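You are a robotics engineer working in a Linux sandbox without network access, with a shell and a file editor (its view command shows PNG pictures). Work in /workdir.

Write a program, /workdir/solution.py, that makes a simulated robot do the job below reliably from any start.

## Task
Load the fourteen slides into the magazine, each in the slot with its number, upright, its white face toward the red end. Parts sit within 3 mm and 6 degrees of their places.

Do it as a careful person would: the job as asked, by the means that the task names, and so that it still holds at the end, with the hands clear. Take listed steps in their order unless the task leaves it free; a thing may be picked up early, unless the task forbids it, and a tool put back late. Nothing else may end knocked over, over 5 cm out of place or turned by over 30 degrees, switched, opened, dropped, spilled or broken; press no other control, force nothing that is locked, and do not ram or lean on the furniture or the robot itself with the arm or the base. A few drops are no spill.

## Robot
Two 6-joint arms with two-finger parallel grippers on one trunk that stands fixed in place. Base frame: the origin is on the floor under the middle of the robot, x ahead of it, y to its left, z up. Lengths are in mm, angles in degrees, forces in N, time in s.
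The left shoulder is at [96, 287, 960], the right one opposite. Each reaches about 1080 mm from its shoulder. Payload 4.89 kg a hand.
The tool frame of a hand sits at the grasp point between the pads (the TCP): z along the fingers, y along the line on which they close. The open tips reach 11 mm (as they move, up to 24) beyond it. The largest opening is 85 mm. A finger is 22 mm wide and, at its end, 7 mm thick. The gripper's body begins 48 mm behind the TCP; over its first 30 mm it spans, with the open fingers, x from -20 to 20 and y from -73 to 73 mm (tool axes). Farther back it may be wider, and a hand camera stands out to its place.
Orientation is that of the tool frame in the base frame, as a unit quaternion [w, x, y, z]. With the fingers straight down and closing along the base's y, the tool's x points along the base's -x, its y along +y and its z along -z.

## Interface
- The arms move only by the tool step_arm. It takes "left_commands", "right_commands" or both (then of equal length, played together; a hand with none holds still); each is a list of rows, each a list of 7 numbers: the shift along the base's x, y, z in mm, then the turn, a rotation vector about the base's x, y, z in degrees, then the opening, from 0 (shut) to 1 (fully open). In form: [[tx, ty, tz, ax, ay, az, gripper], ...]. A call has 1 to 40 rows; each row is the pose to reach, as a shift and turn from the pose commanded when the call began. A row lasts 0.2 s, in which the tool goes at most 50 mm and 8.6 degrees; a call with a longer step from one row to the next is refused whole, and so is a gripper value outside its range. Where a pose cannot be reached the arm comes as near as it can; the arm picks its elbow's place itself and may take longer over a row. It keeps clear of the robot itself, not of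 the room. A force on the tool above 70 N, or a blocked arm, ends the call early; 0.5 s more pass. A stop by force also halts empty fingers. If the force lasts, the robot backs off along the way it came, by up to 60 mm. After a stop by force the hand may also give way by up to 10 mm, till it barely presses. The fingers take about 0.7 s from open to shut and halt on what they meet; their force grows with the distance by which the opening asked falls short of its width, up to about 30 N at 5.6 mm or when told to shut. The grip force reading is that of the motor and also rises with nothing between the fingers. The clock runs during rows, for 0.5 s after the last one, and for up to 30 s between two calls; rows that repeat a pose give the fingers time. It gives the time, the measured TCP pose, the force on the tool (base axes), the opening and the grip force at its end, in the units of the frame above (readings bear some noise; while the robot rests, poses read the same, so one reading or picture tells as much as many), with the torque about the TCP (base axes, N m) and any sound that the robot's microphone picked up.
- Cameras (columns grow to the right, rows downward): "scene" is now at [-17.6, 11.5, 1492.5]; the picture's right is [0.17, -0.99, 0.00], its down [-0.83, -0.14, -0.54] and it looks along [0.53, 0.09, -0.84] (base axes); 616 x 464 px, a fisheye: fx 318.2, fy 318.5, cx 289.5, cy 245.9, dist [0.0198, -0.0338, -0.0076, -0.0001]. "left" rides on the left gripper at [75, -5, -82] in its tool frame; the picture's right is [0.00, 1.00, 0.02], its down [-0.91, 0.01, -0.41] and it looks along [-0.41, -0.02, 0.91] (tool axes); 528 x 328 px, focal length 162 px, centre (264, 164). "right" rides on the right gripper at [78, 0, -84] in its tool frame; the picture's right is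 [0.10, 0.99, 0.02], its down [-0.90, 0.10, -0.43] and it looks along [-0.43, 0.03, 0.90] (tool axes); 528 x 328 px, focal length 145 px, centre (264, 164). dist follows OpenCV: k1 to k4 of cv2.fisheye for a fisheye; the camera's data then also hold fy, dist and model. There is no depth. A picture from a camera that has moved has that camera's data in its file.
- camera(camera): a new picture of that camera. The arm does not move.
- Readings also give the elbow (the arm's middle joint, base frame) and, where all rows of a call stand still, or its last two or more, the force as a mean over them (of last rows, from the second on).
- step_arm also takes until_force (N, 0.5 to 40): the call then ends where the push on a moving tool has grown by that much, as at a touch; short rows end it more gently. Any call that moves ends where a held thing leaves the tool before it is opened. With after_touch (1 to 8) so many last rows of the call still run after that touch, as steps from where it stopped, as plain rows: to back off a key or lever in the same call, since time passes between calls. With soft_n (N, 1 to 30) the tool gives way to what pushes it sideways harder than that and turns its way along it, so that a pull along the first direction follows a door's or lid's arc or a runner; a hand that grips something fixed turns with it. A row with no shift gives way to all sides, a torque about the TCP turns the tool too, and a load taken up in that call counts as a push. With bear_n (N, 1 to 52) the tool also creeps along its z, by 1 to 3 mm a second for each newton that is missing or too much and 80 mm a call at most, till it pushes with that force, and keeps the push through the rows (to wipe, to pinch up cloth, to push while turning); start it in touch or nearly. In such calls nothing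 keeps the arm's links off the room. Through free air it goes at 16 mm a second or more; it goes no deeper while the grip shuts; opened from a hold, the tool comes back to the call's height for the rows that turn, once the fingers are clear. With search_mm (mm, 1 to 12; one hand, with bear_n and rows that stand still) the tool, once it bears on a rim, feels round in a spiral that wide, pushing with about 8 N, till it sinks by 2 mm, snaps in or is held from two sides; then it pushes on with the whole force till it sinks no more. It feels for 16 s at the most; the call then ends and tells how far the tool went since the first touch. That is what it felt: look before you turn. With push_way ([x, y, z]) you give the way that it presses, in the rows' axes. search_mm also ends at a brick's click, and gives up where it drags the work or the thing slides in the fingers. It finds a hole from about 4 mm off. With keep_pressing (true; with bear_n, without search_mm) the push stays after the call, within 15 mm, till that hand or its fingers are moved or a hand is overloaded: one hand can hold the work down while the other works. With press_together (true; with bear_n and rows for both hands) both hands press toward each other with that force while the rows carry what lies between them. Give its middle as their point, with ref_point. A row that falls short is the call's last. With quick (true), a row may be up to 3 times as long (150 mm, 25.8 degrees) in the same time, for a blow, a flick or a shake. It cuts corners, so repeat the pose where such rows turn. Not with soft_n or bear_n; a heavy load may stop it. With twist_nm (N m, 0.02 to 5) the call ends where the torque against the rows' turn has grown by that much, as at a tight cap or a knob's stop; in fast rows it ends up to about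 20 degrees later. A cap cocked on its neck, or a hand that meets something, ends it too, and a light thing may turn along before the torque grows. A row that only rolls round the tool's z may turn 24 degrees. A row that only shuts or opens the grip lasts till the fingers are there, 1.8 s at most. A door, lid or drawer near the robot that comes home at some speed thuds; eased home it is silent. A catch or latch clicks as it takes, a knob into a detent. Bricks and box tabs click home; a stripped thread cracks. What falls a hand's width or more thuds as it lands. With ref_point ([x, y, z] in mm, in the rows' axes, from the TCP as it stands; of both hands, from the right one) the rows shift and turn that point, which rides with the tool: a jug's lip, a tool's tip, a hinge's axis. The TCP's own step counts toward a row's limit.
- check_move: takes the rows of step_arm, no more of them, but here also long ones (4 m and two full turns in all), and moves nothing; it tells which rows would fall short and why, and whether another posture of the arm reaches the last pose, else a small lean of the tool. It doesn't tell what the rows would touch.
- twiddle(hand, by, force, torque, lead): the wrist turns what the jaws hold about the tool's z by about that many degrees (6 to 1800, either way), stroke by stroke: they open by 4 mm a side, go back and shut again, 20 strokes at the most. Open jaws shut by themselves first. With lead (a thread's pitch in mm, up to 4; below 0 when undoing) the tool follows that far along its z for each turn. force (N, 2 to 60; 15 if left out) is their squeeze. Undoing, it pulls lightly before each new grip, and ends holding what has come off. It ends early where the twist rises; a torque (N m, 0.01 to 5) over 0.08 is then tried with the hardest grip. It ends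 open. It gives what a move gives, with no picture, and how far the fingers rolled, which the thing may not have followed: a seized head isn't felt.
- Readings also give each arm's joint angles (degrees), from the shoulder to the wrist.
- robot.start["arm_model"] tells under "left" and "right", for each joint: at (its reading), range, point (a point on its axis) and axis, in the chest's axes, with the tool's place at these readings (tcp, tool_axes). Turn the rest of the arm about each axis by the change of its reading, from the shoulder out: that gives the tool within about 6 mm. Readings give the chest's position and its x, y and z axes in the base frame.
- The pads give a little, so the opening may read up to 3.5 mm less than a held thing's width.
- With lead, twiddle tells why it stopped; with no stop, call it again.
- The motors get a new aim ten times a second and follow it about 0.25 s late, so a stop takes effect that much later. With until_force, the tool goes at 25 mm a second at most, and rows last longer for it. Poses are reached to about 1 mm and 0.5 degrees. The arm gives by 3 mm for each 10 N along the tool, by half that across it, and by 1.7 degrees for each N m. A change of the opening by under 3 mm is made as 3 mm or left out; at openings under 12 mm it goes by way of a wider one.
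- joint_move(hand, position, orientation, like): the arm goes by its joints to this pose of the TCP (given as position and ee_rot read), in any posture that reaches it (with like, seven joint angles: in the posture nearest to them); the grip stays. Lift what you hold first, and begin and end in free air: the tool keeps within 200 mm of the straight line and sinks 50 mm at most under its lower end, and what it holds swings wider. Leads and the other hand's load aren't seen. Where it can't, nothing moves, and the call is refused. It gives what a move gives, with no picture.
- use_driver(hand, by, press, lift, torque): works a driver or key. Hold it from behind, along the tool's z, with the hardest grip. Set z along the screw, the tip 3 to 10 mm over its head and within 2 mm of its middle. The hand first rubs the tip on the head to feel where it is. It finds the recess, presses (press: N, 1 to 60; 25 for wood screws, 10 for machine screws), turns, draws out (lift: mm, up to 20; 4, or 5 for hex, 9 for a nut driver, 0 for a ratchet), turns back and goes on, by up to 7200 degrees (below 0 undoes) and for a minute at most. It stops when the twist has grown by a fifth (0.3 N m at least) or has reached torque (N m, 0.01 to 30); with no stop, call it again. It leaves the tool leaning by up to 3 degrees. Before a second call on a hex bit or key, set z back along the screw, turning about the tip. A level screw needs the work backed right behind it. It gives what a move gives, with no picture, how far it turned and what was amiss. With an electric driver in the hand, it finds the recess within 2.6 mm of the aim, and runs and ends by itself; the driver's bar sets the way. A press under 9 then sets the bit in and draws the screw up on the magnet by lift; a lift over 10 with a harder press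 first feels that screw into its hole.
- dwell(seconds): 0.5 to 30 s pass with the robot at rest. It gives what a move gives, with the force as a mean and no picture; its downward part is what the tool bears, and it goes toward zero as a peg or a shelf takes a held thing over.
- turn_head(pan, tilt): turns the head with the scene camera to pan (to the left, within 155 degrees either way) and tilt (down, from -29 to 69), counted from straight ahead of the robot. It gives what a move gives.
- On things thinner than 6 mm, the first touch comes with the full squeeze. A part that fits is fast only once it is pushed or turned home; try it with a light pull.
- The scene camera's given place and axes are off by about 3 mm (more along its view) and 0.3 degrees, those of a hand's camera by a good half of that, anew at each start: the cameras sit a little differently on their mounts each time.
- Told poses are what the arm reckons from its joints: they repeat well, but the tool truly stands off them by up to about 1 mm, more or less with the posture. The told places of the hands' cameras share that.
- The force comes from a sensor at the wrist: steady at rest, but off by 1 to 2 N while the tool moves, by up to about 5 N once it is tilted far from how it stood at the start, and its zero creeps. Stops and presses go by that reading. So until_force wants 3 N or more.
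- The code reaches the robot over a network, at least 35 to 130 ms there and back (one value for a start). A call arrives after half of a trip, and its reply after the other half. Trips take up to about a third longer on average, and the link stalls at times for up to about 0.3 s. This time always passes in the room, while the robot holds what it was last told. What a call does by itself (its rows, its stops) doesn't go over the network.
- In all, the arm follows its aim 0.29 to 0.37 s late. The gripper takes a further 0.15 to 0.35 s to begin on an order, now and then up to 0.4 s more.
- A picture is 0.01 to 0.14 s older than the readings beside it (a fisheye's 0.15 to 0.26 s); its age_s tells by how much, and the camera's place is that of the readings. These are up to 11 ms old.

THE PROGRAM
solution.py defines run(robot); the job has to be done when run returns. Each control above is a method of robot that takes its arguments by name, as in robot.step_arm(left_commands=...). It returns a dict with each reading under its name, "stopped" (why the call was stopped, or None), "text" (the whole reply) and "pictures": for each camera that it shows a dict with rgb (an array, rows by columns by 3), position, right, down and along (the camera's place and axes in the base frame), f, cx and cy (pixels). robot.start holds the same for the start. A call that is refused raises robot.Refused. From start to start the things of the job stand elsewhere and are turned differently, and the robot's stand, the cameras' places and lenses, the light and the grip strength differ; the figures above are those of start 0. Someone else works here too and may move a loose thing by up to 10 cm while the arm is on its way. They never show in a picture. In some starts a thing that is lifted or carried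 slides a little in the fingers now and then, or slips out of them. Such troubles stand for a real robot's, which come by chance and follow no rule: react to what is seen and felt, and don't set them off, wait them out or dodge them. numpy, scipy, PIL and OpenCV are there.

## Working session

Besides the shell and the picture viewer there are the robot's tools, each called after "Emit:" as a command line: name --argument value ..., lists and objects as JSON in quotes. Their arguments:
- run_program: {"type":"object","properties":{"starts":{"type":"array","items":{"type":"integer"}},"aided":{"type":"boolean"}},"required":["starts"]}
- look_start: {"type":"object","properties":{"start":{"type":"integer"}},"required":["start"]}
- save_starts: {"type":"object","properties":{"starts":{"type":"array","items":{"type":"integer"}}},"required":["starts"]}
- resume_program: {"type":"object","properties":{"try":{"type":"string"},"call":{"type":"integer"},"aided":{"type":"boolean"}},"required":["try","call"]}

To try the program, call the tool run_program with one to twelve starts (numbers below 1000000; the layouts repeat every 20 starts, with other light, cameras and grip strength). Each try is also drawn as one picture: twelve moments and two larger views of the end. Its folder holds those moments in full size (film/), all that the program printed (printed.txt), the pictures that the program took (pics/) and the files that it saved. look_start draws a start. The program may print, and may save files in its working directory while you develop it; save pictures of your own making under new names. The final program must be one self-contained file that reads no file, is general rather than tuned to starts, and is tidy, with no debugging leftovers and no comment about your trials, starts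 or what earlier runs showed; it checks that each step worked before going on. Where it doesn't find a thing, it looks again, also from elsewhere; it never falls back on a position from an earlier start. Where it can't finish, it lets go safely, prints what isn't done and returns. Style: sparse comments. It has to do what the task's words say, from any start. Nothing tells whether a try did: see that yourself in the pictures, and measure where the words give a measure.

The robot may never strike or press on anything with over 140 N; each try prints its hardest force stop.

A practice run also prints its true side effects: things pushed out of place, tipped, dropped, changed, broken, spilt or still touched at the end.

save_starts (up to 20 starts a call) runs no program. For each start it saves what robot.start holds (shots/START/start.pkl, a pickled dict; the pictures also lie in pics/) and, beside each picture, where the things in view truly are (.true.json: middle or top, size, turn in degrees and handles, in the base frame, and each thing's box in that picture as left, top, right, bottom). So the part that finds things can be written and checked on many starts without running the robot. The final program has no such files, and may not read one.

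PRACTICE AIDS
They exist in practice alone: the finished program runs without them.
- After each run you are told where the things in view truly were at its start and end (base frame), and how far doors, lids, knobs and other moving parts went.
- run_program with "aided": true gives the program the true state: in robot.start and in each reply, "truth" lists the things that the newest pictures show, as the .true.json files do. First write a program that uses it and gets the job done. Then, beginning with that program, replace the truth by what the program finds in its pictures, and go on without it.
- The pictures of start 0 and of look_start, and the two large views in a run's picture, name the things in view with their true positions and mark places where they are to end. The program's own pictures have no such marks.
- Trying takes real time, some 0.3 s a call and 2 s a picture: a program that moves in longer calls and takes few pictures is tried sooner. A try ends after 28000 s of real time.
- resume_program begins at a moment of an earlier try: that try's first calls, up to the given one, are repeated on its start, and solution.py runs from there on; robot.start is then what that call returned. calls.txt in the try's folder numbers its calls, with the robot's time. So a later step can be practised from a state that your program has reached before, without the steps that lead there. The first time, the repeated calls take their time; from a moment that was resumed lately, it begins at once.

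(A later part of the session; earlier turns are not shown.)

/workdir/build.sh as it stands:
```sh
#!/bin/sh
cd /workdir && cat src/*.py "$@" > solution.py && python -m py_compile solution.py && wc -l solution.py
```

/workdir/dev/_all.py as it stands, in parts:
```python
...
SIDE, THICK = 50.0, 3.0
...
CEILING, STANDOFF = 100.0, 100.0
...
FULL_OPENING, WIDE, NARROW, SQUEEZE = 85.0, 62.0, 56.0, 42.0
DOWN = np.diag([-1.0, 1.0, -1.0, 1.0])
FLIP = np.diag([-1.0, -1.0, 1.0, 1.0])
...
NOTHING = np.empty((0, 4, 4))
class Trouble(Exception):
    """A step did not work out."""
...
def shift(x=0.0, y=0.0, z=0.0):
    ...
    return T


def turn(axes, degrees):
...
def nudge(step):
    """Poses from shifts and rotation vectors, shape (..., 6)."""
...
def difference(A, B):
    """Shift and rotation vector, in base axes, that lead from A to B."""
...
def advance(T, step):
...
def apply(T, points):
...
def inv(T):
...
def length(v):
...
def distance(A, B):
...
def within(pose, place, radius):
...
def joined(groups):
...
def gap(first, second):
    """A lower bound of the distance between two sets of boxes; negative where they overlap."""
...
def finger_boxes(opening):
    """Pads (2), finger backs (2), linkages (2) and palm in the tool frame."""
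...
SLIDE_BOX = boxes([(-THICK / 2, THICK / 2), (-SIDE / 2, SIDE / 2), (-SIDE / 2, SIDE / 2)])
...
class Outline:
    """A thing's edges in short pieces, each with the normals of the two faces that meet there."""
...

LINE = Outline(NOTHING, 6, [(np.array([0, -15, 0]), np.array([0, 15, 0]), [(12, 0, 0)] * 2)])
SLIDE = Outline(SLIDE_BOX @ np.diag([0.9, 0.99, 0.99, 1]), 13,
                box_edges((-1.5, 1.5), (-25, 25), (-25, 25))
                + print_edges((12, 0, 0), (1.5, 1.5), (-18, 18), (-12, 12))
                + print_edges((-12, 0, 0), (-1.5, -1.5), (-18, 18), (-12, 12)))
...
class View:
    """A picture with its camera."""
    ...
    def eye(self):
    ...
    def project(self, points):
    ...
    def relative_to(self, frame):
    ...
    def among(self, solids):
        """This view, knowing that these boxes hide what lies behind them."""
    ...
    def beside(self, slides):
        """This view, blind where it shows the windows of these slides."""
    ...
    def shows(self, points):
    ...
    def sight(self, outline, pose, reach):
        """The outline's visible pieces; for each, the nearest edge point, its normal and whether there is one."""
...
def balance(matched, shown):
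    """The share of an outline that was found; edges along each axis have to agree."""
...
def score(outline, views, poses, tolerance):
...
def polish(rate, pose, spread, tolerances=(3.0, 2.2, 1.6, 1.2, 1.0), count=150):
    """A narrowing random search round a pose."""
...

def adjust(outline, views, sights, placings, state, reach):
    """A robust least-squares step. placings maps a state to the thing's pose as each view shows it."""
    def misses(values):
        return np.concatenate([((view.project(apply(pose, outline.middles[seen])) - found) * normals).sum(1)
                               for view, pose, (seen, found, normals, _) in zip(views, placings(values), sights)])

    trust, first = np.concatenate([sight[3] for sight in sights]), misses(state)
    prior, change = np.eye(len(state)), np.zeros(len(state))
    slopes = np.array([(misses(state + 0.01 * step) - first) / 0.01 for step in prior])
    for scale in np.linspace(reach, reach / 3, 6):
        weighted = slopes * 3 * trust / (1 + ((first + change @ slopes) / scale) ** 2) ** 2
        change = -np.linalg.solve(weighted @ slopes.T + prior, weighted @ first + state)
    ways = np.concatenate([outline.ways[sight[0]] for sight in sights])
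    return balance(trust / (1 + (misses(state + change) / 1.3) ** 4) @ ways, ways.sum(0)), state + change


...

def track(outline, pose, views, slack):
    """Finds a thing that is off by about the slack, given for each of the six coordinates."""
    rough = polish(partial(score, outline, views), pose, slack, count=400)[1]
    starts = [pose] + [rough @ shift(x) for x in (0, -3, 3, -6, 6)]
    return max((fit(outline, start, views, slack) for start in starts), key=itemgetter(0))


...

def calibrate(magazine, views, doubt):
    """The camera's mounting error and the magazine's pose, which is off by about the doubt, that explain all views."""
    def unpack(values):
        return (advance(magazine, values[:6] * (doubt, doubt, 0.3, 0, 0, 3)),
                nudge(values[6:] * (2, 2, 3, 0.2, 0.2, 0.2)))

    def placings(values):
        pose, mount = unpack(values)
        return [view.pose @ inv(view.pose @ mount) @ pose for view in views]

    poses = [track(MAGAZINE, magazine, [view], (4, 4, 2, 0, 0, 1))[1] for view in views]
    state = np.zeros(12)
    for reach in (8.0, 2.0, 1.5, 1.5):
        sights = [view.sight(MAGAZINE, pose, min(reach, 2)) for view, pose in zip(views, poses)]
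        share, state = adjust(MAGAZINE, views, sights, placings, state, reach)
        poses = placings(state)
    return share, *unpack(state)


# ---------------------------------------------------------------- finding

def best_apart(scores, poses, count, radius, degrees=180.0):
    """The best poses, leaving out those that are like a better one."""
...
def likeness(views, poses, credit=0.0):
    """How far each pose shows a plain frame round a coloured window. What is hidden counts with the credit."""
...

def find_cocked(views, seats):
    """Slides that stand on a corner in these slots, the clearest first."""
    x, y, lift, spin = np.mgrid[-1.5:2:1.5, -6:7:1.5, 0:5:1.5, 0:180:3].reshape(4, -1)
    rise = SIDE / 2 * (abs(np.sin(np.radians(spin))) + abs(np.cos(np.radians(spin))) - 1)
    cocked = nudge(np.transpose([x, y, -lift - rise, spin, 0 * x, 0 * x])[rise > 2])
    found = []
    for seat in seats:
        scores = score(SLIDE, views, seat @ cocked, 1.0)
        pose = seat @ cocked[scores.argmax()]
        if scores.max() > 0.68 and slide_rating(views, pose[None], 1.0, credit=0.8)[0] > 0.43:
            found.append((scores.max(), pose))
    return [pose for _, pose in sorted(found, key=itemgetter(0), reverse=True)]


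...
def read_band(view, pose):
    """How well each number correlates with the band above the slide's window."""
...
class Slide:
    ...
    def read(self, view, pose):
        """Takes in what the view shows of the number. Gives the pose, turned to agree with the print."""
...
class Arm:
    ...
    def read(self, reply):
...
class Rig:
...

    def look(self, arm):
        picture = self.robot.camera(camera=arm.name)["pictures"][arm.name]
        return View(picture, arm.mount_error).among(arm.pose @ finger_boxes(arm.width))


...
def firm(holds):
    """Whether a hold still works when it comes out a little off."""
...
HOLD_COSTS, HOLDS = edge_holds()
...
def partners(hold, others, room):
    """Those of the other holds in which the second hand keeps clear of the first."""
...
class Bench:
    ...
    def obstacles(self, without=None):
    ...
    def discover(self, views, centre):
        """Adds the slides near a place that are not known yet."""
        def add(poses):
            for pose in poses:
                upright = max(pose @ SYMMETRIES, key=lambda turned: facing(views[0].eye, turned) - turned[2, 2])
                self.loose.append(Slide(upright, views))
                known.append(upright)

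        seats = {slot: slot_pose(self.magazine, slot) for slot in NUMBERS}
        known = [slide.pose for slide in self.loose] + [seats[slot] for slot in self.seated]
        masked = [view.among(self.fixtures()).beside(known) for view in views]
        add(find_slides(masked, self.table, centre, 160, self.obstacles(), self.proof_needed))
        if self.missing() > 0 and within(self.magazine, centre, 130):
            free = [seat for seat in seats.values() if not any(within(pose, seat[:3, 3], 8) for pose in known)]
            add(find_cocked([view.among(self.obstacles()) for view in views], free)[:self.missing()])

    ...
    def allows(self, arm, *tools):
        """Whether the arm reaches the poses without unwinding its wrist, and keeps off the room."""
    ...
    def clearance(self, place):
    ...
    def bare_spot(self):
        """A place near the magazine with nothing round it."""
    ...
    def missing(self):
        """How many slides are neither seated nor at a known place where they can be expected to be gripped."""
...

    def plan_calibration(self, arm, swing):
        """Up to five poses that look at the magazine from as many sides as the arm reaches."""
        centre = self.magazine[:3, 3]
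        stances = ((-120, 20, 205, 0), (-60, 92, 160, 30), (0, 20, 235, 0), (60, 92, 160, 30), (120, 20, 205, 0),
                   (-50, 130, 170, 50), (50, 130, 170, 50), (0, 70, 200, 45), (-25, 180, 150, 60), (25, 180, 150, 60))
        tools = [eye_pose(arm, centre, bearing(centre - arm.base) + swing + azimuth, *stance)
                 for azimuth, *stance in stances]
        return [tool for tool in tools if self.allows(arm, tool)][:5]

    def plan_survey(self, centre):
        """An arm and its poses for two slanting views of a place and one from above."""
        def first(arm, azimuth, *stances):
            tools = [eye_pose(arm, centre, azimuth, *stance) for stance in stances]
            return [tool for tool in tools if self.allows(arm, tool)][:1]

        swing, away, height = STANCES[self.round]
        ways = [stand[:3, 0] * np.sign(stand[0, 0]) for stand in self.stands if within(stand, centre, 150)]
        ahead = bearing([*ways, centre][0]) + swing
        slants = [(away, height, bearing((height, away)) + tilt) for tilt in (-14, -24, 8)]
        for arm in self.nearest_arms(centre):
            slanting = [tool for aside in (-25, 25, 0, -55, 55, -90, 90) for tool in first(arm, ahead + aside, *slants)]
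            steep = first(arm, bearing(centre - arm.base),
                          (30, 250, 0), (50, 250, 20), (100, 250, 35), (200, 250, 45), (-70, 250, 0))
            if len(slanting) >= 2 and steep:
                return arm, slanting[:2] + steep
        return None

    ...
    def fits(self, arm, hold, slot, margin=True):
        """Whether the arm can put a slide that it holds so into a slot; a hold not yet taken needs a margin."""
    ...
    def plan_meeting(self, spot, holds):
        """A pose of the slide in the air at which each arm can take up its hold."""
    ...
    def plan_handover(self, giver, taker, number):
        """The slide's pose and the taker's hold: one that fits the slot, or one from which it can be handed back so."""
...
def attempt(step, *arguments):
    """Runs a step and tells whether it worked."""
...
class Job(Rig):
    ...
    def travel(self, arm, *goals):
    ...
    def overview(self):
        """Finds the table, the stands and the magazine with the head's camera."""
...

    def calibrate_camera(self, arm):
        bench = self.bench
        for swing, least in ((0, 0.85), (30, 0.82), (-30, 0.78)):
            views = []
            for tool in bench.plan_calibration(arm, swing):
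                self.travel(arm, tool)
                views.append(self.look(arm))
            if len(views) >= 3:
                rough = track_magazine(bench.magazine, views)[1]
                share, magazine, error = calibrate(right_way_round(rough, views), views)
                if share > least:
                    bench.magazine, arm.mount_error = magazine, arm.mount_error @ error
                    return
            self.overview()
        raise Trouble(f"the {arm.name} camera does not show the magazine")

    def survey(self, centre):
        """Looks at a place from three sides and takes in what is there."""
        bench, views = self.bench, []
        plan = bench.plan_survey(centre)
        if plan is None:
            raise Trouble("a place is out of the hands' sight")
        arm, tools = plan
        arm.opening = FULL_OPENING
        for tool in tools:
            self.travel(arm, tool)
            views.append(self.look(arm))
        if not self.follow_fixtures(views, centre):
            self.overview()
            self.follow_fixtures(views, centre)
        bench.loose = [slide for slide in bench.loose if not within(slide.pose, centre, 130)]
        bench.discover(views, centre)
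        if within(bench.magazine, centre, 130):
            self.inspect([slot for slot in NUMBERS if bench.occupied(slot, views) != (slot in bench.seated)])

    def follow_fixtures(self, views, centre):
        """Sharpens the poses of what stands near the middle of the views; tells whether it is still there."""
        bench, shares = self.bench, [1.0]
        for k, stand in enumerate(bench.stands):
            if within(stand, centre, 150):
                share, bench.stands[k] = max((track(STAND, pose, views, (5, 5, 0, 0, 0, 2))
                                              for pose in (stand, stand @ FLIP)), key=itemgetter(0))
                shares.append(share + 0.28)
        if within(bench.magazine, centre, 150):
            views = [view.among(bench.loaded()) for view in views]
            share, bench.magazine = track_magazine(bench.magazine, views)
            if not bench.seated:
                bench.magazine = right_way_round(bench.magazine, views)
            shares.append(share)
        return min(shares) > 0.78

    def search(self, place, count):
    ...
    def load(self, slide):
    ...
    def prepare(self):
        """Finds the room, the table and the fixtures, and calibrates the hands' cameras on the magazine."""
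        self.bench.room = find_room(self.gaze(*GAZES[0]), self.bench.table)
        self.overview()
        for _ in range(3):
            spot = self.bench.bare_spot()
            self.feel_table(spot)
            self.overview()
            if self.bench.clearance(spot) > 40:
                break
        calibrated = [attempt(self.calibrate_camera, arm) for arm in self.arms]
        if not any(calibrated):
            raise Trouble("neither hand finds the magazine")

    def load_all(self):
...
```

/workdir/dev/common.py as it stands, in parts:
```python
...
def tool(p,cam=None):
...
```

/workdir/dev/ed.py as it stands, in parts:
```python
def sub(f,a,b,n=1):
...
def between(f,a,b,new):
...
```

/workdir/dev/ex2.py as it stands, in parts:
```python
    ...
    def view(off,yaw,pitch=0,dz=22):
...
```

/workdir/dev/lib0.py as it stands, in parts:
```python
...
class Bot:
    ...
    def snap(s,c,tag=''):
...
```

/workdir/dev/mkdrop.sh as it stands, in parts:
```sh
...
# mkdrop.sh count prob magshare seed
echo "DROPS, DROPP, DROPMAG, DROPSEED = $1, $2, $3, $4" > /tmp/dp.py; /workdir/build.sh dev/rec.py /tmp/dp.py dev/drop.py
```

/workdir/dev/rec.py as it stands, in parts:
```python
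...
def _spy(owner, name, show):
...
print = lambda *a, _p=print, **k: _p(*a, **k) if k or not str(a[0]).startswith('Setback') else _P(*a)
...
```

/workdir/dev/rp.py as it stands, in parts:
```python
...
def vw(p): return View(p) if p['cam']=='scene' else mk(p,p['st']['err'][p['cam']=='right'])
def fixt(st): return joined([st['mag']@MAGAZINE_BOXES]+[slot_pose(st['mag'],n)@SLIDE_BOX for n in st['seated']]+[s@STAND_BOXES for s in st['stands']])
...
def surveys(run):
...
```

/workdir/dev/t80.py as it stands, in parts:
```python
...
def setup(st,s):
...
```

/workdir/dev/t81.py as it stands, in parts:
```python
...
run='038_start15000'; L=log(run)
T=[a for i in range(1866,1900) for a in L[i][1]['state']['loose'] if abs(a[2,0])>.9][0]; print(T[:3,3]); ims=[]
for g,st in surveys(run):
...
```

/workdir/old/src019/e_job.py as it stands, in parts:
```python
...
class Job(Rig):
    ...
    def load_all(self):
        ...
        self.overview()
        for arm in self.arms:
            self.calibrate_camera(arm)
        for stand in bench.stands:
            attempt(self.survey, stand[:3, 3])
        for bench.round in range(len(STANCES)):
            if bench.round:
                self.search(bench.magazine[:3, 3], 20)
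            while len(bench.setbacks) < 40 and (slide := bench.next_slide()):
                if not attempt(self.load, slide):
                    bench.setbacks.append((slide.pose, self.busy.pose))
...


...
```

View /workdir/m1.png

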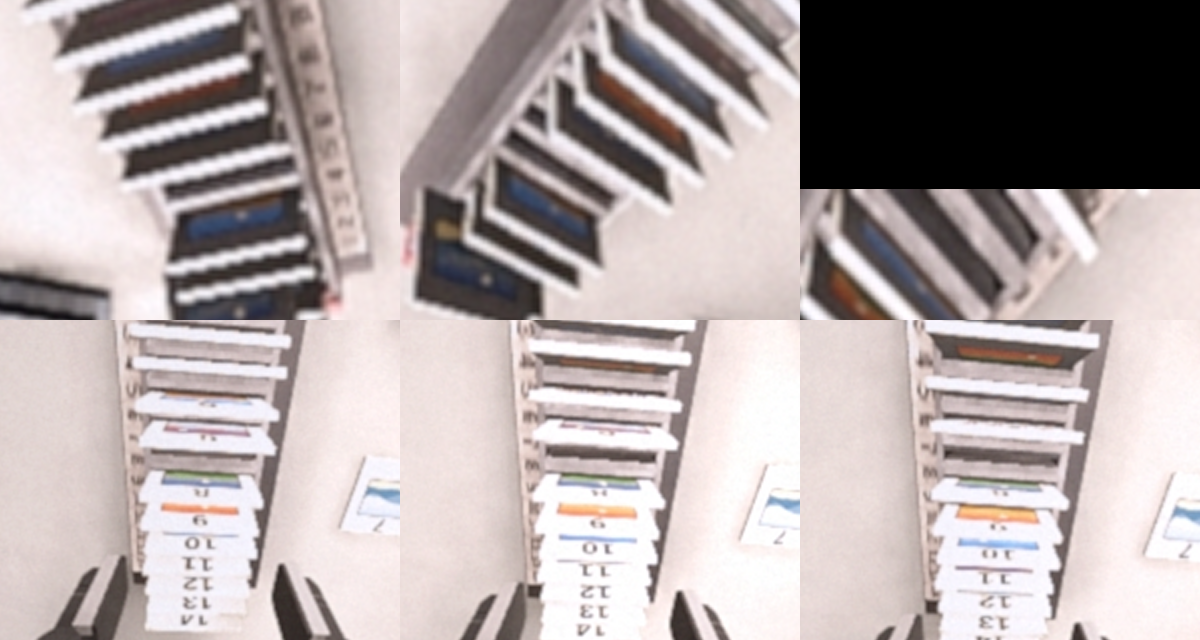

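```bash
cd /workdir/dev && sed -i 's/range(1866,1900)/range(1904,1908)/; s/<1870/<1910/' t81.py && python t81.py | head -24
```

```text
[753.67  -7.17 741.54]
513 right rating 0.23 score 0.54 like 0.19 [1, 1, 1] [0.29 0.46 0.74]
534 right rating 0.17 score 0.45 like 0.14 [1, 1, 0] [0.49 0.37 0.48]
581 right rating 0.09 score 0.35 like 0.06 [1, 1, 1] [0.19 0.37 0.45]
587 right rating 0.05 score 0.34 like 0.02 [1, 1, 1] [0.53 0.16 0.34]
664 right rating 0.15 score 0.49 like 0.10 [1, 1, 0] [0.49 0.47 0.48]
751 right rating 0.13 score 0.55 like 0.06 [1, 1, 0] [0.52 0.58 0.48]
823 right rating 0.05 score 0.31 like 0.02 [1, 1, 1] [0.35 0.2  0.36]
829 right rating 0.11 score 0.34 like 0.10 [1, 1, 1] [0.22 0.34 0.42]
895 right rating 0.13 score 0.56 like 0.05 [1, 1, 0] [0.48 0.64 0.48]
973 right rating 0.15 score 0.48 like 0.10 [1, 1, 0] [0.54 0.41 0.48]
1012 right rating 0.32 score 0.73 like 0.19 [1, 1, 0] [0.9  0.62 0.53]
1041 right rating 0.05 score 0.40 like 0.02 [1, 1, 1] [0.47 0.24 0.43]
1047 right rating 0.06 score 0.32 like 0.03 [1, 1, 1] [0.3  0.36 0.31]
1113 right rating 0.13 score 0.47 like 0.07 [1, 1, 0] [0.61 0.35 0.48]
1205 right rating 0.13 score 0.44 like 0.09 [1, 1, 0] [0.44 0.42 0.48]
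1269 right rating 0.05 score 0.38 like 0.02 [1, 1, 1] [0.63 0.27 0.32]
1282 right rating 0.10 score 0.51 like 0.04 [1, 1, 1] [0.57 0.33 0.58]
1324 right rating 0.15 score 0.47 like 0.10 [1, 1, 0] [0.51 0.44 0.48]
1385 right rating 0.07 score 0.29 like 0.06 [1, 1, 1] [0.14 0.34 0.38]
1405 right rating 0.11 score 0.41 like 0.07 [1, 1, 0] [0.43 0.36 0.48]
1489 right rating 0.22 score 0.48 like 0.21 [1, 1, 0] [0.38 0.56 0.48]
1526 right rating 0.20 score 0.54 like 0.14 [1, 1, 0] [0.52 0.54 0.48]
1558 right rating 0.06 score 0.42 like 0.02 [1, 0, 1] [0.25 0.5  0.39]
```

View /workdir/m1.png

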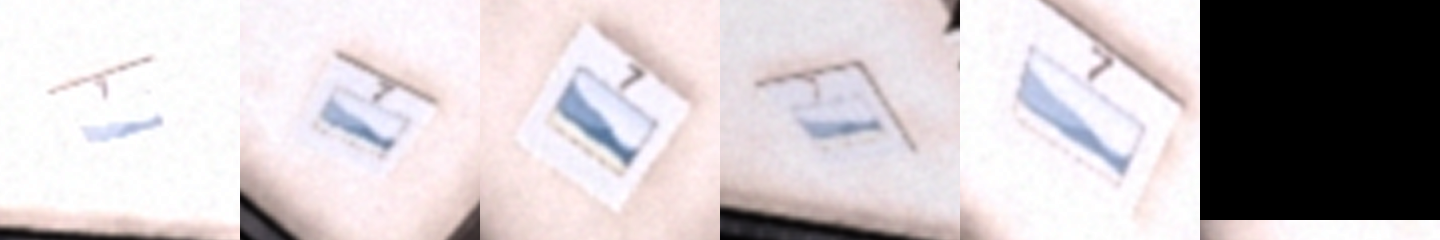

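```bash
cd /workdir/dev && cat > t82.py <<'E'
from t80 import *
H=[c for c in pickle.load(open('ho.pkl','rb')) if not c[-1]][int(sys.argv[1])::2]
def feas(b,g,t,num):
    try: p,h=b.plan_handover(g,t,num); return '1' if b.fits(t,h,num) else '2'
    except Trouble: return '-'
for run,c,num,st,s,ok in H:
    b,g,t=setup(st,s); h0=g.held; o=''; t0=time.time()
    for q in (0,180,90,270):
        for f in (np.eye(4),FLIP):
            g.held=h0@turn('x',q)@f; o+=feas(b,g,t,num)
        o+=' '
    g.held=h0; holds=HOLDS[firm(HOLDS)]; fg=joined(h[None] for h in holds if b.fits(g,h,num)); spot=b.bare_spot()
    P=list(partners(h0,holds,2.5)); M=[h for h in P if b.plan_meeting(spot,{g:h0,t:h}) is not None]
    print(run,c,g.name,'A A B B:',o,'partners',len(P),'meetable',len(M),'back partners',sum(next(partners(h,fg,2.5),None) is not None for h in P),sum(next(partners(h,fg,2.5),None) is not None for h in M),'%.0fs'%(time.time()-t0),flush=True)
E
(timeout 550 python t82.py 0 > /tmp/a.txt 2>&1 & timeout 550 python t82.py 1 > /tmp/b.txt 2>&1; wait); cat /tmp/a.txt /tmp/b.txt
```

```text
030_start17 511 right A A B B: -2 11 11 11  partners 53 meetable 53 back partners 0 0 3s
030_start57 586 left A A B B: -- -- -- --  partners 124 meetable 124 back partners 0 0 16s
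038_start15000 506 left A A B B: -1 -1 -1 -1  partners 128 meetable 128 back partners 0 0 10s
038_start7777 1189 left A A B B: -- -- -- --  partners 128 meetable 128 back partners 0 0 16s
038_start91206 432 right A A B B: -- 11 11 11  partners 86 meetable 83 back partners 0 0 8s
030_start57 458 right A A B B: -- -- -- --  partners 39 meetable 39 back partners 0 0 5s
031_start57 651 left A A B B: -- -- -- --  partners 126 meetable 126 back partners 0 0 16s
038_start7777 1116 left A A B B: -- -1 -- --  partners 111 meetable 111 back partners 0 0 13s
038_start7777 1899 left A A B B: -- 1- 1- 1-  partners 129 meetable 129 back partners 0 0 13s
```

```bash
cd /workdir/dev && cat > t83.py <<'E'
from rp import *
def cands(view,table,centre):
    steps=np.mgrid[-150:151:5,-150:151:5,:1,:1,:1,0:180:9].reshape(6,-1).T
    poses=advance(shift(*centre[:2],table+THICK/2)@turn('y',-90),steps)
    corners=poses[:,:3]@np.transpose([(0,y,z,1) for y in (-22,22) for z in (-22,22)])
    poses=poses[view.shows(corners.swapaxes(1,2)).all(1)]
    if not len(poses): return []
    rate=partial(score,SLIDE,[view]); o=[]
    for seed in best_apart(rate(poses,2.5),poses,8,10,30):
        s,p=polish(rate,seed,(2,2,0,0,0,3),count=80)
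        if s>.55: m=np.max([read_band(view,p@turn('x',a)) for a in (0,180)],0); o.append((s,m.max(),m.argmax()+1,likeness([view],p[None])[0],p))
    return sorted(o,key=lambda r:-r[0]-r[1])
for run in sys.argv[1:]:
    n=0
    for g,st in surveys(run):
        if g[0]['call']>1130: break
        V=[vw(p).among(fixt(st)).beside(st['loose']) for p in g]; t0=time.time()
        a,b=[v.eye[:2] for v in V[:2]]; d=[-tool(p)[:2,0] for p in g[:2]]; c=a+np.linalg.solve(np.transpose([d[0],-d[1]]),b-a)[0]*d[0]
        o=['%.2f %.2f #%d L%.2f %s'%(*r[:4],r[4][:2,3].round()) for v in V for r in cands(v,st['table'],c)[:1] if r[0]>.62 or r[1]>.7]; n+=1
        if o: print(run[4:],g[0]['call'],' | '.join(o),flush=True)
    print(run,n,'surveys %.0fs each'%(time.time()-t0))
E
(timeout 570 python t83.py 038_start15000 038_start91206 034_start206 > /tmp/a.txt 2>&1 & timeout 570 python t83.py 030_start57 031_start18 030_start17 031_start77 > /tmp/b.txt 2>&1; wait); cat /tmp/a.txt /tmp/b.txt | sed 's/  */ /g' | cut -c1-130 | head -70
```

```text
start15000 218 0.63 0.77 #7 L0.00 [847. 277.] | 0.67 0.66 #9 L0.00 [849. 276.]
start15000 513 0.83 0.98 #7 L0.30 [753. -7.]
start15000 534 0.58 0.94 #7 L0.13 [749. -7.]
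start15000 574 0.58 0.86 #1 L0.01 [977. 335.]
start15000 587 0.61 0.93 #10 L0.00 [749. -5.]
start15000 751 0.58 0.97 #7 L0.05 [754. -8.]
start15000 788 0.70 0.99 #7 L0.19 [754. -7.]
start15000 795 0.59 0.91 #5 L0.00 [991. 362.] | 0.57 0.87 #4 L0.00 [983. 344.]
start15000 836 0.59 0.91 #1 L0.01 [966. 277.]
start15000 842 0.55 0.93 #10 L0.00 [1113. 82.]
start15000 973 0.67 0.96 #8 L0.16 [749. -5.]
start15000 1012 0.95 0.98 #7 L0.39 [754. -8.] | 0.67 0.98 #7 L0.10 [754. -7.]
start15000 1019 0.65 0.96 #2 L0.00 [981. 336.]
start15000 1054 0.59 0.93 #7 L0.00 [959. 317.]
start15000 1060 0.55 0.70 #7 L0.01 [1113. 79.]
start15000 1113 0.62 0.83 #6 L0.17 [749. -4.]
038_start15000 45 surveys 1s each
start91206 263 0.64 0.76 #2 L0.00 [556. -4.] | 0.79 0.94 #7 L0.00 [554. -4.] | 0.64 0.81 #7 L0.00 [557. -4.]
start91206 307 0.88 0.32 #12 L0.00 [520. 123.] | 0.87 0.35 #10 L0.00 [521. 123.] | 0.88 0.49 #7 L0.00 [521. 123.]
start91206 438 0.77 0.88 #7 L0.00 [506. 62.] | 0.82 0.91 #7 L0.00 [506. 64.] | 0.84 0.91 #7 L0.00 [506. 63.]
start91206 455 0.88 0.95 #7 L0.00 [511. 91.] | 0.70 0.89 #7 L0.00 [515. 91.] | 0.87 0.94 #7 L0.00 [512. 93.]
038_start91206 7 surveys 1s each
start206 211 0.76 0.50 #7 L0.52 [699. 133.] | 0.77 0.47 #7 L0.44 [697. 129.]
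start206 217 0.55 0.86 #5 L0.02 [784. 28.]
start206 252 0.86 0.99 #7 L0.00 [ 554. -109.] | 0.77 0.98 #7 L0.00 [ 554. -108.] | 0.86 0.99 #7 L0.00 [ 554. -109.]
034_start206 8 surveys 1s each
start57 237 0.57 0.76 #14 L0.31 [888. 35.] | 0.58 0.83 #10 L0.25 [888. 99.]
start57 244 0.62 0.66 #3 L0.34 [559. 696.] | 0.62 0.59 #4 L0.34 [558. 694.]
start57 256 0.69 0.40 #7 L0.00 [546. 694.]
start57 268 0.69 0.94 #2 L0.00 [546. 695.] | 0.63 0.94 #2 L0.00 [542. 698.] | 0.65 0.83 #6 L0.00 [544. 698.]
start57 505 0.70 0.82 #7 L0.00 [628. 166.] | 0.59 0.76 #6 L0.00 [630. 162.]
start57 519 0.62 0.26 #7 L0.45 [632. 159.] | 0.56 0.88 #1 L0.55 [635. 164.] | 0.69 0.09 #1 L0.90 [634. 164.]
start57 594 0.70 0.65 #11 L0.00 [560. 203.] | 0.66 0.74 #8 L0.00 [562. 205.]
start57 600 0.72 0.43 #7 L0.00 [561. 204.]
start57 649 0.58 0.82 #7 L0.32 [635. 168.] | 0.65 0.85 #3 L0.41 [630. 165.] | 0.61 0.87 #4 L0.00 [563. 204.]
start57 655 0.70 0.53 #14 L0.00 [561. 202.]
030_start57 30 surveys 1s each
031_start18 3 surveys 2s each
start17 121 0.88 0.94 #14 L0.00 [540. 379.] | 0.84 0.90 #14 L0.00 [540. 379.] | 0.86 0.93 #14 L0.00 [540. 380.]
start17 145 0.87 0.97 #14 L0.00 [540. 380.] | 0.76 0.88 #14 L0.00 [540. 381.]
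start17 162 0.64 0.88 #14 L0.04 [735. 233.] | 0.66 0.64 #4 L0.00 [536. 376.] | 0.62 0.30 #12 L0.00 [582. 348.]
start17 334 0.57 0.81 #14 L0.00 [736. 235.] | 0.72 0.78 #9 L0.00 [556. 205.]
start17 472 0.86 0.98 #14 L0.00 [539. 381.] | 0.69 0.74 #9 L0.00 [555. 205.] | 0.88 0.98 #14 L0.00 [538. 380.]
start17 516 0.86 0.33 #7 L0.00 [566. 358.] | 0.83 0.42 #11 L0.00 [569. 358.] | 0.65 0.27 #11 L0.00 [568. 358.]
start17 647 0.57 0.74 #7 L0.01 [801. 276.]
030_start17 9 surveys 2s each
031_start77 6 surveys 1s each
```

```bash
cd /workdir/dev && cat ed.py && python - <<'E'
from ed import *
t=open(B).read()
a=t.index('def calibrate(magazine, views, doubt):'); b=t.index('# ---------------------------------------------------------------- finding')
t=t[:a]+'''def find_mount_error(views):
    """How a camera sits off its told place, from views of the open fingers in the tool frame; and the share found."""
    shifts = nudge(np.mgrid[-7:8, -7:8, -9:10, :1, :1, :1].reshape(6, -1).T)
    merits = score(FINGERS, views, shifts, 1.0) - 0.001 * distance(shifts, np.eye(4)) ** 2
    share, fingers = fit(FINGERS, shifts[merits.argmax()], views, (2, 2, 2, 0, 0, 0))
    return inv(fingers @ views[0].pose) @ views[0].pose, share


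'''+t[b:]
a=t.index('def adjust('); b=t.index('def track(outline')
t=t[:a]+'''def adjust(outline, views, placing, state, reach):
    """A robust least-squares step toward the edges within reach. placing maps a state to the thing's pose."""
    def misses(values):
        pose = placing(values)
        return np.concatenate([((view.project(apply(pose, outline.middles[seen])) - found) * normals).sum(1)
                               for view, (seen, found, normals, _) in zip(views, sights)])

    sights = [view.sight(outline, placing(state), reach) for view in views]
    trust, first = np.concatenate([sight[3] for sight in sights]), misses(state)
    prior, change = np.eye(len(state)), np.zeros(len(state))
    slopes = np.array([(misses(state + 0.01 * step) - first) / 0.01 for step in prior])
    for scale in np.linspace(reach, reach / 3, 6):
        weighted = slopes * 3 * trust / (1 + ((first + change @ slopes) / scale) ** 2) ** 2
        change = -np.linalg.solve(weighted @ slopes.T + prior, weighted @ first + state)
    ways = np.concatenate([outline.ways[sight[0]] for sight in sights])
    return balance(trust / (1 + (misses(state + change) / 1.3) ** 4) @ ways, ways.sum(0)), state + change


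def fit(outline, pose, views, slack):
    """Lays an outline on the edges near it. Gives the share of it that was found, and its pose."""
    def placing(values):
        return advance(pose, values * slack)

    state = np.zeros(6)
    for reach in (2.5, 1.75, 1.5):
        share, state = adjust(outline, views, placing, state, reach)
    return share, placing(state)


'''+t[b:]
open(B,'w').write(t)
sub(B,'''LINE = Outline(''','''def pad_edges(side):
    """The edges of a fully opened pad that stand out against the background."""
    corners = np.array([(10.9, 49.8, 10.1), (10.9, 42.8, 10.1), (-10.9, 42.8, 10.1), (-10.9, 42.8, -20)]) * (1, side, 1)
    return [(a, b, [(0, 0, -12)] * 2) for a, b in zip(corners, corners[1:])]


FINGERS = Outline(NOTHING, 4, pad_edges(-1) + pad_edges(1))
LINE = Outline(''')
sub(B,'''def find_cocked(''','''def find_flat(views, table, centre):
    """Slides that lie on the table, the clearest first. As their height is known, one view without glare will do."""
    steps = np.mgrid[-150:151:5, -150:151:5, :1, :1, :1, 0:180:9].reshape(6, -1).T
    guesses = advance(shift(*centre[:2], table + THICK / 2) @ turn("y", -90), steps)
    corners = guesses[:, :3] @ np.transpose([(0, y, z, 1) for y in (-22, 22) for z in (-22, 22)])
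    found = []
    for view in views:
        rate, poses = partial(score, SLIDE, [view]), guesses[view.shows(corners.swapaxes(1, 2)).all(1)]
        for seed in best_apart(rate(poses, 2.5), poses, 8, 10, 30):
            share, pose = polish(rate, seed, (2, 2, 0, 0, 0, 3), count=80)
            if share > 0.69 and likeness([view], pose[None])[0] > 0.1:
                found.append((share, pose))
    return [pose for _, pose in sorted(found, key=itemgetter(0), reverse=True)]


def find_cocked(''')
sub(C,'''    def look(self, arm):
        picture = self.robot.camera(camera=arm.name)["pictures"][arm.name]
        return View(picture, arm.mount_error).among(arm.pose @ finger_boxes(arm.width))
''','''    def snap(self, arm):
        return View(self.robot.camera(camera=arm.name)["pictures"][arm.name], arm.mount_error)

    def look(self, arm):
        return self.snap(arm).among(arm.pose @ finger_boxes(arm.width))
''')
sub(D,'''        if self.missing() > 0 and within(self.magazine, centre, 130):
''','''        for pose in find_flat(masked, self.table, centre) if self.missing() > 0 else []:
            if gap(pose @ SLIDE_BOX @ np.diag([9, 0.9, 0.9, 1]), self.obstacles()) > 0:
                add([pose])
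        if self.missing() > 0 and within(self.magazine, centre, 130):
''')
t=open(D).read()
a=t.index('    def plan_calibration('); b=t.index('    def plan_survey(')
t=t[:a]+'''    def plan_calibration(self, arm):
        """Poses in which the fingers are seen against the table, each in another light."""
        x, y, _ = apply(inv(self.room), arm.home[:3, 3]).clip(150)
        tools = [self.room @ shift(x, y, CEILING + 40) @ turn("z", spin) @ DOWN for spin in range(-120, 121, 60)]
        return [tool for tool in tools if self.allows(arm, tool)] or [arm.home]

'''+t[b:]
open(D,'w').write(t)
t=open(E).read()
a=t.index('    def calibrate_camera('); b=t.index('        if not self.follow_fixtures(views, centre):')
t=t[:a]+'''    def calibrate_camera(self, arm):
        arm.opening, views = FULL_OPENING, []
        for tool in self.bench.plan_calibration(arm):
            self.travel(arm, tool)
            views.append(self.snap(arm).relative_to(arm.pose))
        error, share = find_mount_error(views)
        if share < 0.45:
            raise Trouble(f"the {arm.name} camera does not show the fingers")
        arm.mount_error = arm.mount_error @ error

    def look_round(self, centre):
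        """Views of a place from three sides."""
        plan = self.bench.plan_survey(centre)
        if plan is None:
            raise Trouble("a place is out of the hands' sight")
        arm, tools = plan
        arm.opening, views = FULL_OPENING, []
        for tool in tools:
            self.travel(arm, tool)
            views.append(self.look(arm))
        return views

    def survey(self, centre):
        """Takes in what is at a place."""
        bench, views = self.bench, self.look_round(centre)
'''+t[b:]
open(E,'w').write(t)
sub(E,'''        """Finds the room, the table and the fixtures, and calibrates the hands' cameras on the magazine."""''','''        """Finds the room, the table and the fixtures, and calibrates the hands' cameras."""''')
sub(E,'''        calibrated = [attempt(self.calibrate_camera, arm) for arm in self.arms]
        if not any(calibrated):
            raise Trouble("neither hand finds the magazine")
''','''        for arm in self.arms:
            attempt(self.calibrate_camera, arm)
        for least in (0.82, 0.78, 0.7):
            centre = self.bench.magazine[:3, 3]
            if self.follow_fixtures(self.look_round(centre), centre) > least:
                return
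            self.overview()
        raise Trouble("the hands' cameras do not find the magazine")
''')
sub(E,'''        if not self.follow_fixtures(views, centre):''','''        if self.follow_fixtures(views, centre) < 0.78:''')
sub(E,'''        """Sharpens the poses of what stands near the middle of the views; tells whether it is still there."""''','''        """Sharpens the poses of what stands near the middle of the views; tells how well it fits them."""''')
sub(E,'''        return min(shares) > 0.78
''','''        return min(shares)
''')
E
cat > t84.py <<'E'
from t75 import *
R={**pickle.load(open('r1.pkl','rb')),**pickle.load(open('r2.pkl','rb'))}; D=[]
for run,cam,cc,e,sv in CASES:
    if (run,cam) in R: e=nudge((difference(np.eye(4),e)+difference(np.eye(4),R[run,cam]))/2)
    for k,P in enumerate((cc,sv)):
        if not P or P[0]['read'][cam+'_width']<80: continue
        V=[View(p).relative_to(tool(p)) for p in P]; m,s=find_mount_error(V); pt=apply(inv(V[0].pose),(0,0,15)); f=lambda e:pt-apply(inv(e),pt)
        D.append((k,s,*(f(m)-f(e)),np.mean([p['read'][cam+'_width'] for p in P])))
        if length(f(m)-f(e))>2 or s<.55: print(run,cam,k,'%.2f'%s,f(m),f(e))
D=np.array(D)
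for k in (0,1): d=D[D[:,0]==k]; print(len(d),d.mean(0)[1:],d.std(0)[1:],abs(d).max(0)[2:5])
E
python t84.py
```

```text
def sub(f,a,b,n=1):
    f='/workdir/'+f; s=open(f).read(); assert s.count(a)==n,(s.count(a),a); open(f,'w').write(s.replace(a,b))
def between(f,a,b,new):
    f='/workdir/'+f; s=open(f).read(); assert s.count(a)==1,(s.count(a),a); i=s.index(a); j=s.index(b,i+1) if b else len(s); open(f,'w').write(s[:i]+new+s[j:])
A,B,C,D,E='src/a_geom.py','src/b_vision.py','src/c_arm.py','src/d_plan.py','src/e_job.py'Traceback (most recent call last):
  File "<stdin>", line 2, in <module>
FileNotFoundError: [Errno 2] No such file or directory: 'src/b_vision.py'
Traceback (most recent call last):
  File "/workdir/dev/t84.py", line 7, in <module>
    V=[View(p).relative_to(tool(p)) for p in P]; m,s=find_mount_error(V); pt=apply(inv(V[0].pose),(0,0,15)); f=lambda e:pt-apply(inv(e),pt)
                                                     ^^^^^^^^^^^^^^^^
NameError: name 'find_mount_error' is not defined
```

```bash
cd /workdir/dev && python - <<'E'
from ed import *
between(B,'def calibrate(magazine, views, doubt):','# ---------------------------------------------------------------- finding','''def find_mount_error(views):
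    """How a camera sits off its told place, from views of the open fingers in the tool frame; and the share found."""
    shifts = nudge(np.mgrid[-7:8, -7:8, -9:10, :1, :1, :1].reshape(6, -1).T)
    merits = score(FINGERS, views, shifts, 1.0) - 0.001 * distance(shifts, np.eye(4)) ** 2
    share, fingers = fit(FINGERS, shifts[merits.argmax()], views, (2, 2, 2, 0, 0, 0))
    return inv(fingers @ views[0].pose) @ views[0].pose, share


''')
between(B,'def adjust(','def track(outline','''def adjust(outline, views, placing, state, reach):
    """A robust least-squares step toward the edges within reach. placing maps a state to the thing's pose."""
    def misses(values):
        pose = placing(values)
        return np.concatenate([((view.project(apply(pose, outline.middles[seen])) - found) * normals).sum(1)
                               for view, (seen, found, normals, _) in zip(views, sights)])

    sights = [view.sight(outline, placing(state), reach) for view in views]
    trust, first = np.concatenate([sight[3] for sight in sights]), misses(state)
    prior, change = np.eye(len(state)), np.zeros(len(state))
    slopes = np.array([(misses(state + 0.01 * step) - first) / 0.01 for step in prior])
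    for scale in np.linspace(reach, reach / 3, 6):
        weighted = slopes * 3 * trust / (1 + ((first + change @ slopes) / scale) ** 2) ** 2
        change = -np.linalg.solve(weighted @ slopes.T + prior, weighted @ first + state)
    ways = np.concatenate([outline.ways[sight[0]] for sight in sights])
    return balance(trust / (1 + (misses(state + change) / 1.3) ** 4) @ ways, ways.sum(0)), state + change


def fit(outline, pose, views, slack):
    """Lays an outline on the edges near it. Gives the share of it that was found, and its pose."""
    def placing(values):
        return advance(pose, values * slack)

    state = np.zeros(6)
    for reach in (2.5, 1.75, 1.5):
        share, state = adjust(outline, views, placing, state, reach)
    return share, placing(state)


''')
sub(B,'''LINE = Outline(''','''def pad_edges(side):
    """The edges of a fully opened pad that stand out against the background."""
    corners = np.array([(10.9, 49.8, 10.1), (10.9, 42.8, 10.1), (-10.9, 42.8, 10.1), (-10.9, 42.8, -20)]) * (1, side, 1)
    return [(a, b, [(0, 0, -12)] * 2) for a, b in zip(corners, corners[1:])]


FINGERS = Outline(NOTHING, 4, pad_edges(-1) + pad_edges(1))
LINE = Outline(''')
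sub(B,'''def find_cocked(''','''def find_flat(views, table, centre):
    """Slides that lie on the table, the clearest first. As their height is known, one view without glare will do."""
    steps = np.mgrid[-150:151:5, -150:151:5, :1, :1, :1, 0:180:9].reshape(6, -1).T
    guesses = advance(shift(*centre[:2], table + THICK / 2) @ turn("y", -90), steps)
    corners = guesses[:, :3] @ np.transpose([(0, y, z, 1) for y in (-22, 22) for z in (-22, 22)])
    found = []
    for view in views:
        rate, poses = partial(score, SLIDE, [view]), guesses[view.shows(corners.swapaxes(1, 2)).all(1)]
        for seed in best_apart(rate(poses, 2.5), poses, 8, 10, 30):
            share, pose = polish(rate, seed, (2, 2, 0, 0, 0, 3), count=80)
            if share > 0.69 and likeness([view], pose[None])[0] > 0.1:
                found.append((share, pose))
    return [pose for _, pose in sorted(found, key=itemgetter(0), reverse=True)]


def find_cocked(''')
sub(C,'''    def look(self, arm):
        picture = self.robot.camera(camera=arm.name)["pictures"][arm.name]
        return View(picture, arm.mount_error).among(arm.pose @ finger_boxes(arm.width))
''','''    def snap(self, arm):
        return View(self.robot.camera(camera=arm.name)["pictures"][arm.name], arm.mount_error)

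    def look(self, arm):
        return self.snap(arm).among(arm.pose @ finger_boxes(arm.width))
''')
sub(D,'''        if self.missing() > 0 and within(self.magazine, centre, 130):
''','''        for pose in find_flat(masked, self.table, centre) if self.missing() > 0 else []:
            if self.clearance(pose[:3, 3]) > 20:
                add([pose])
        if self.missing() > 0 and within(self.magazine, centre, 130):
''')
between(D,'    def plan_calibration(','    def plan_survey(','''    def plan_calibration(self, arm):
        """Poses in which the fingers are seen against the table, each in another light."""
        x, y, _ = apply(inv(self.room), arm.home[:3, 3]).clip(150)
        tools = [self.room @ shift(x, y, CEILING + 40) @ turn("z", spin) @ DOWN for spin in range(-120, 121, 60)]
        return [tool for tool in tools if self.allows(arm, tool)] or [arm.home]

''')
between(E,'    def calibrate_camera(','        if not self.follow_fixtures(views, centre):','''    def calibrate_camera(self, arm):
        arm.opening, views = FULL_OPENING, []
        for tool in self.bench.plan_calibration(arm):
            self.travel(arm, tool)
            views.append(self.snap(arm).relative_to(arm.pose))
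        error, share = find_mount_error(views)
        if share < 0.45:
            raise Trouble(f"the {arm.name} camera does not show the fingers")
        arm.mount_error = arm.mount_error @ error

    def look_round(self, centre):
        """Views of a place from three sides."""
        plan = self.bench.plan_survey(centre)
        if plan is None:
            raise Trouble("a place is out of the hands' sight")
        arm, tools = plan
        arm.opening, views = FULL_OPENING, []
        for tool in tools:
            self.travel(arm, tool)
            views.append(self.look(arm))
        return views

    def survey(self, centre):
        """Takes in what is at a place."""
        bench, views = self.bench, self.look_round(centre)
''')
sub(E,'''and calibrates the hands' cameras on the magazine."""''','''and calibrates the hands' cameras."""''')
sub(E,'''        calibrated = [attempt(self.calibrate_camera, arm) for arm in self.arms]
        if not any(calibrated):
            raise Trouble("neither hand finds the magazine")
''','''        for arm in self.arms:
            attempt(self.calibrate_camera, arm)
        for least in (0.82, 0.78, 0.7):
            centre = self.bench.magazine[:3, 3]
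            if self.follow_fixtures(self.look_round(centre), centre) > least:
                return
            self.overview()
        raise Trouble("the hands' cameras do not find the magazine")
''')
sub(E,'''        if not self.follow_fixtures(views, centre):''','''        if self.follow_fixtures(views, centre) < 0.78:''')
sub(E,'''tells whether it is still there."""''','''tells how well it fits them."""''')
sub(E,'''        return min(shares) > 0.78
''','''        return min(shares)
''')
E
python t84.py
```

```text
020_start28 right 1 0.73 [-2.77 -1.58  0.81] [-2.63 -0.68  2.98]
023_start100 left 0 0.88 [ 0.52 -2.06 -4.21] [-0.1  -2.5  -2.17]
024_start105 left 1 0.48 [-1.33  0.13 -1.29] [-1.65 -0.24 -1.18]
038_start7777 right 1 0.76 [-3.32 -1.01 -0.83] [-3.42 -1.01  1.21]
38 [ 0.84 -0.    0.27 -0.44 85.15] [0.08 0.23 0.3  0.46 0.08] [0.62 0.77 2.04]
76 [ 0.81  0.    0.09 -0.61 85.11] [0.11 0.26 0.41 0.54 0.14] [0.64 1.36 2.17]
```

```bash
cd /workdir && python - <<'E'
import re
s=open('dev/rec.py').read()
s=re.sub(r"_spy\(_G, 'calibrate'.*\n","""_spy(_G, 'find_mount_error', lambda r, v: '%.2f %s n=%d' % (r[1], r[0][:3, 3], len(v)))
_spy(_G, 'find_flat', lambda r, *a: str([p[:2, 3].round() for p in r]) if r else None)
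""",s)
open('dev/rec.py','w').write(s)
E
./build.sh dev/rec.py
```

```text
1713 solution.py
```

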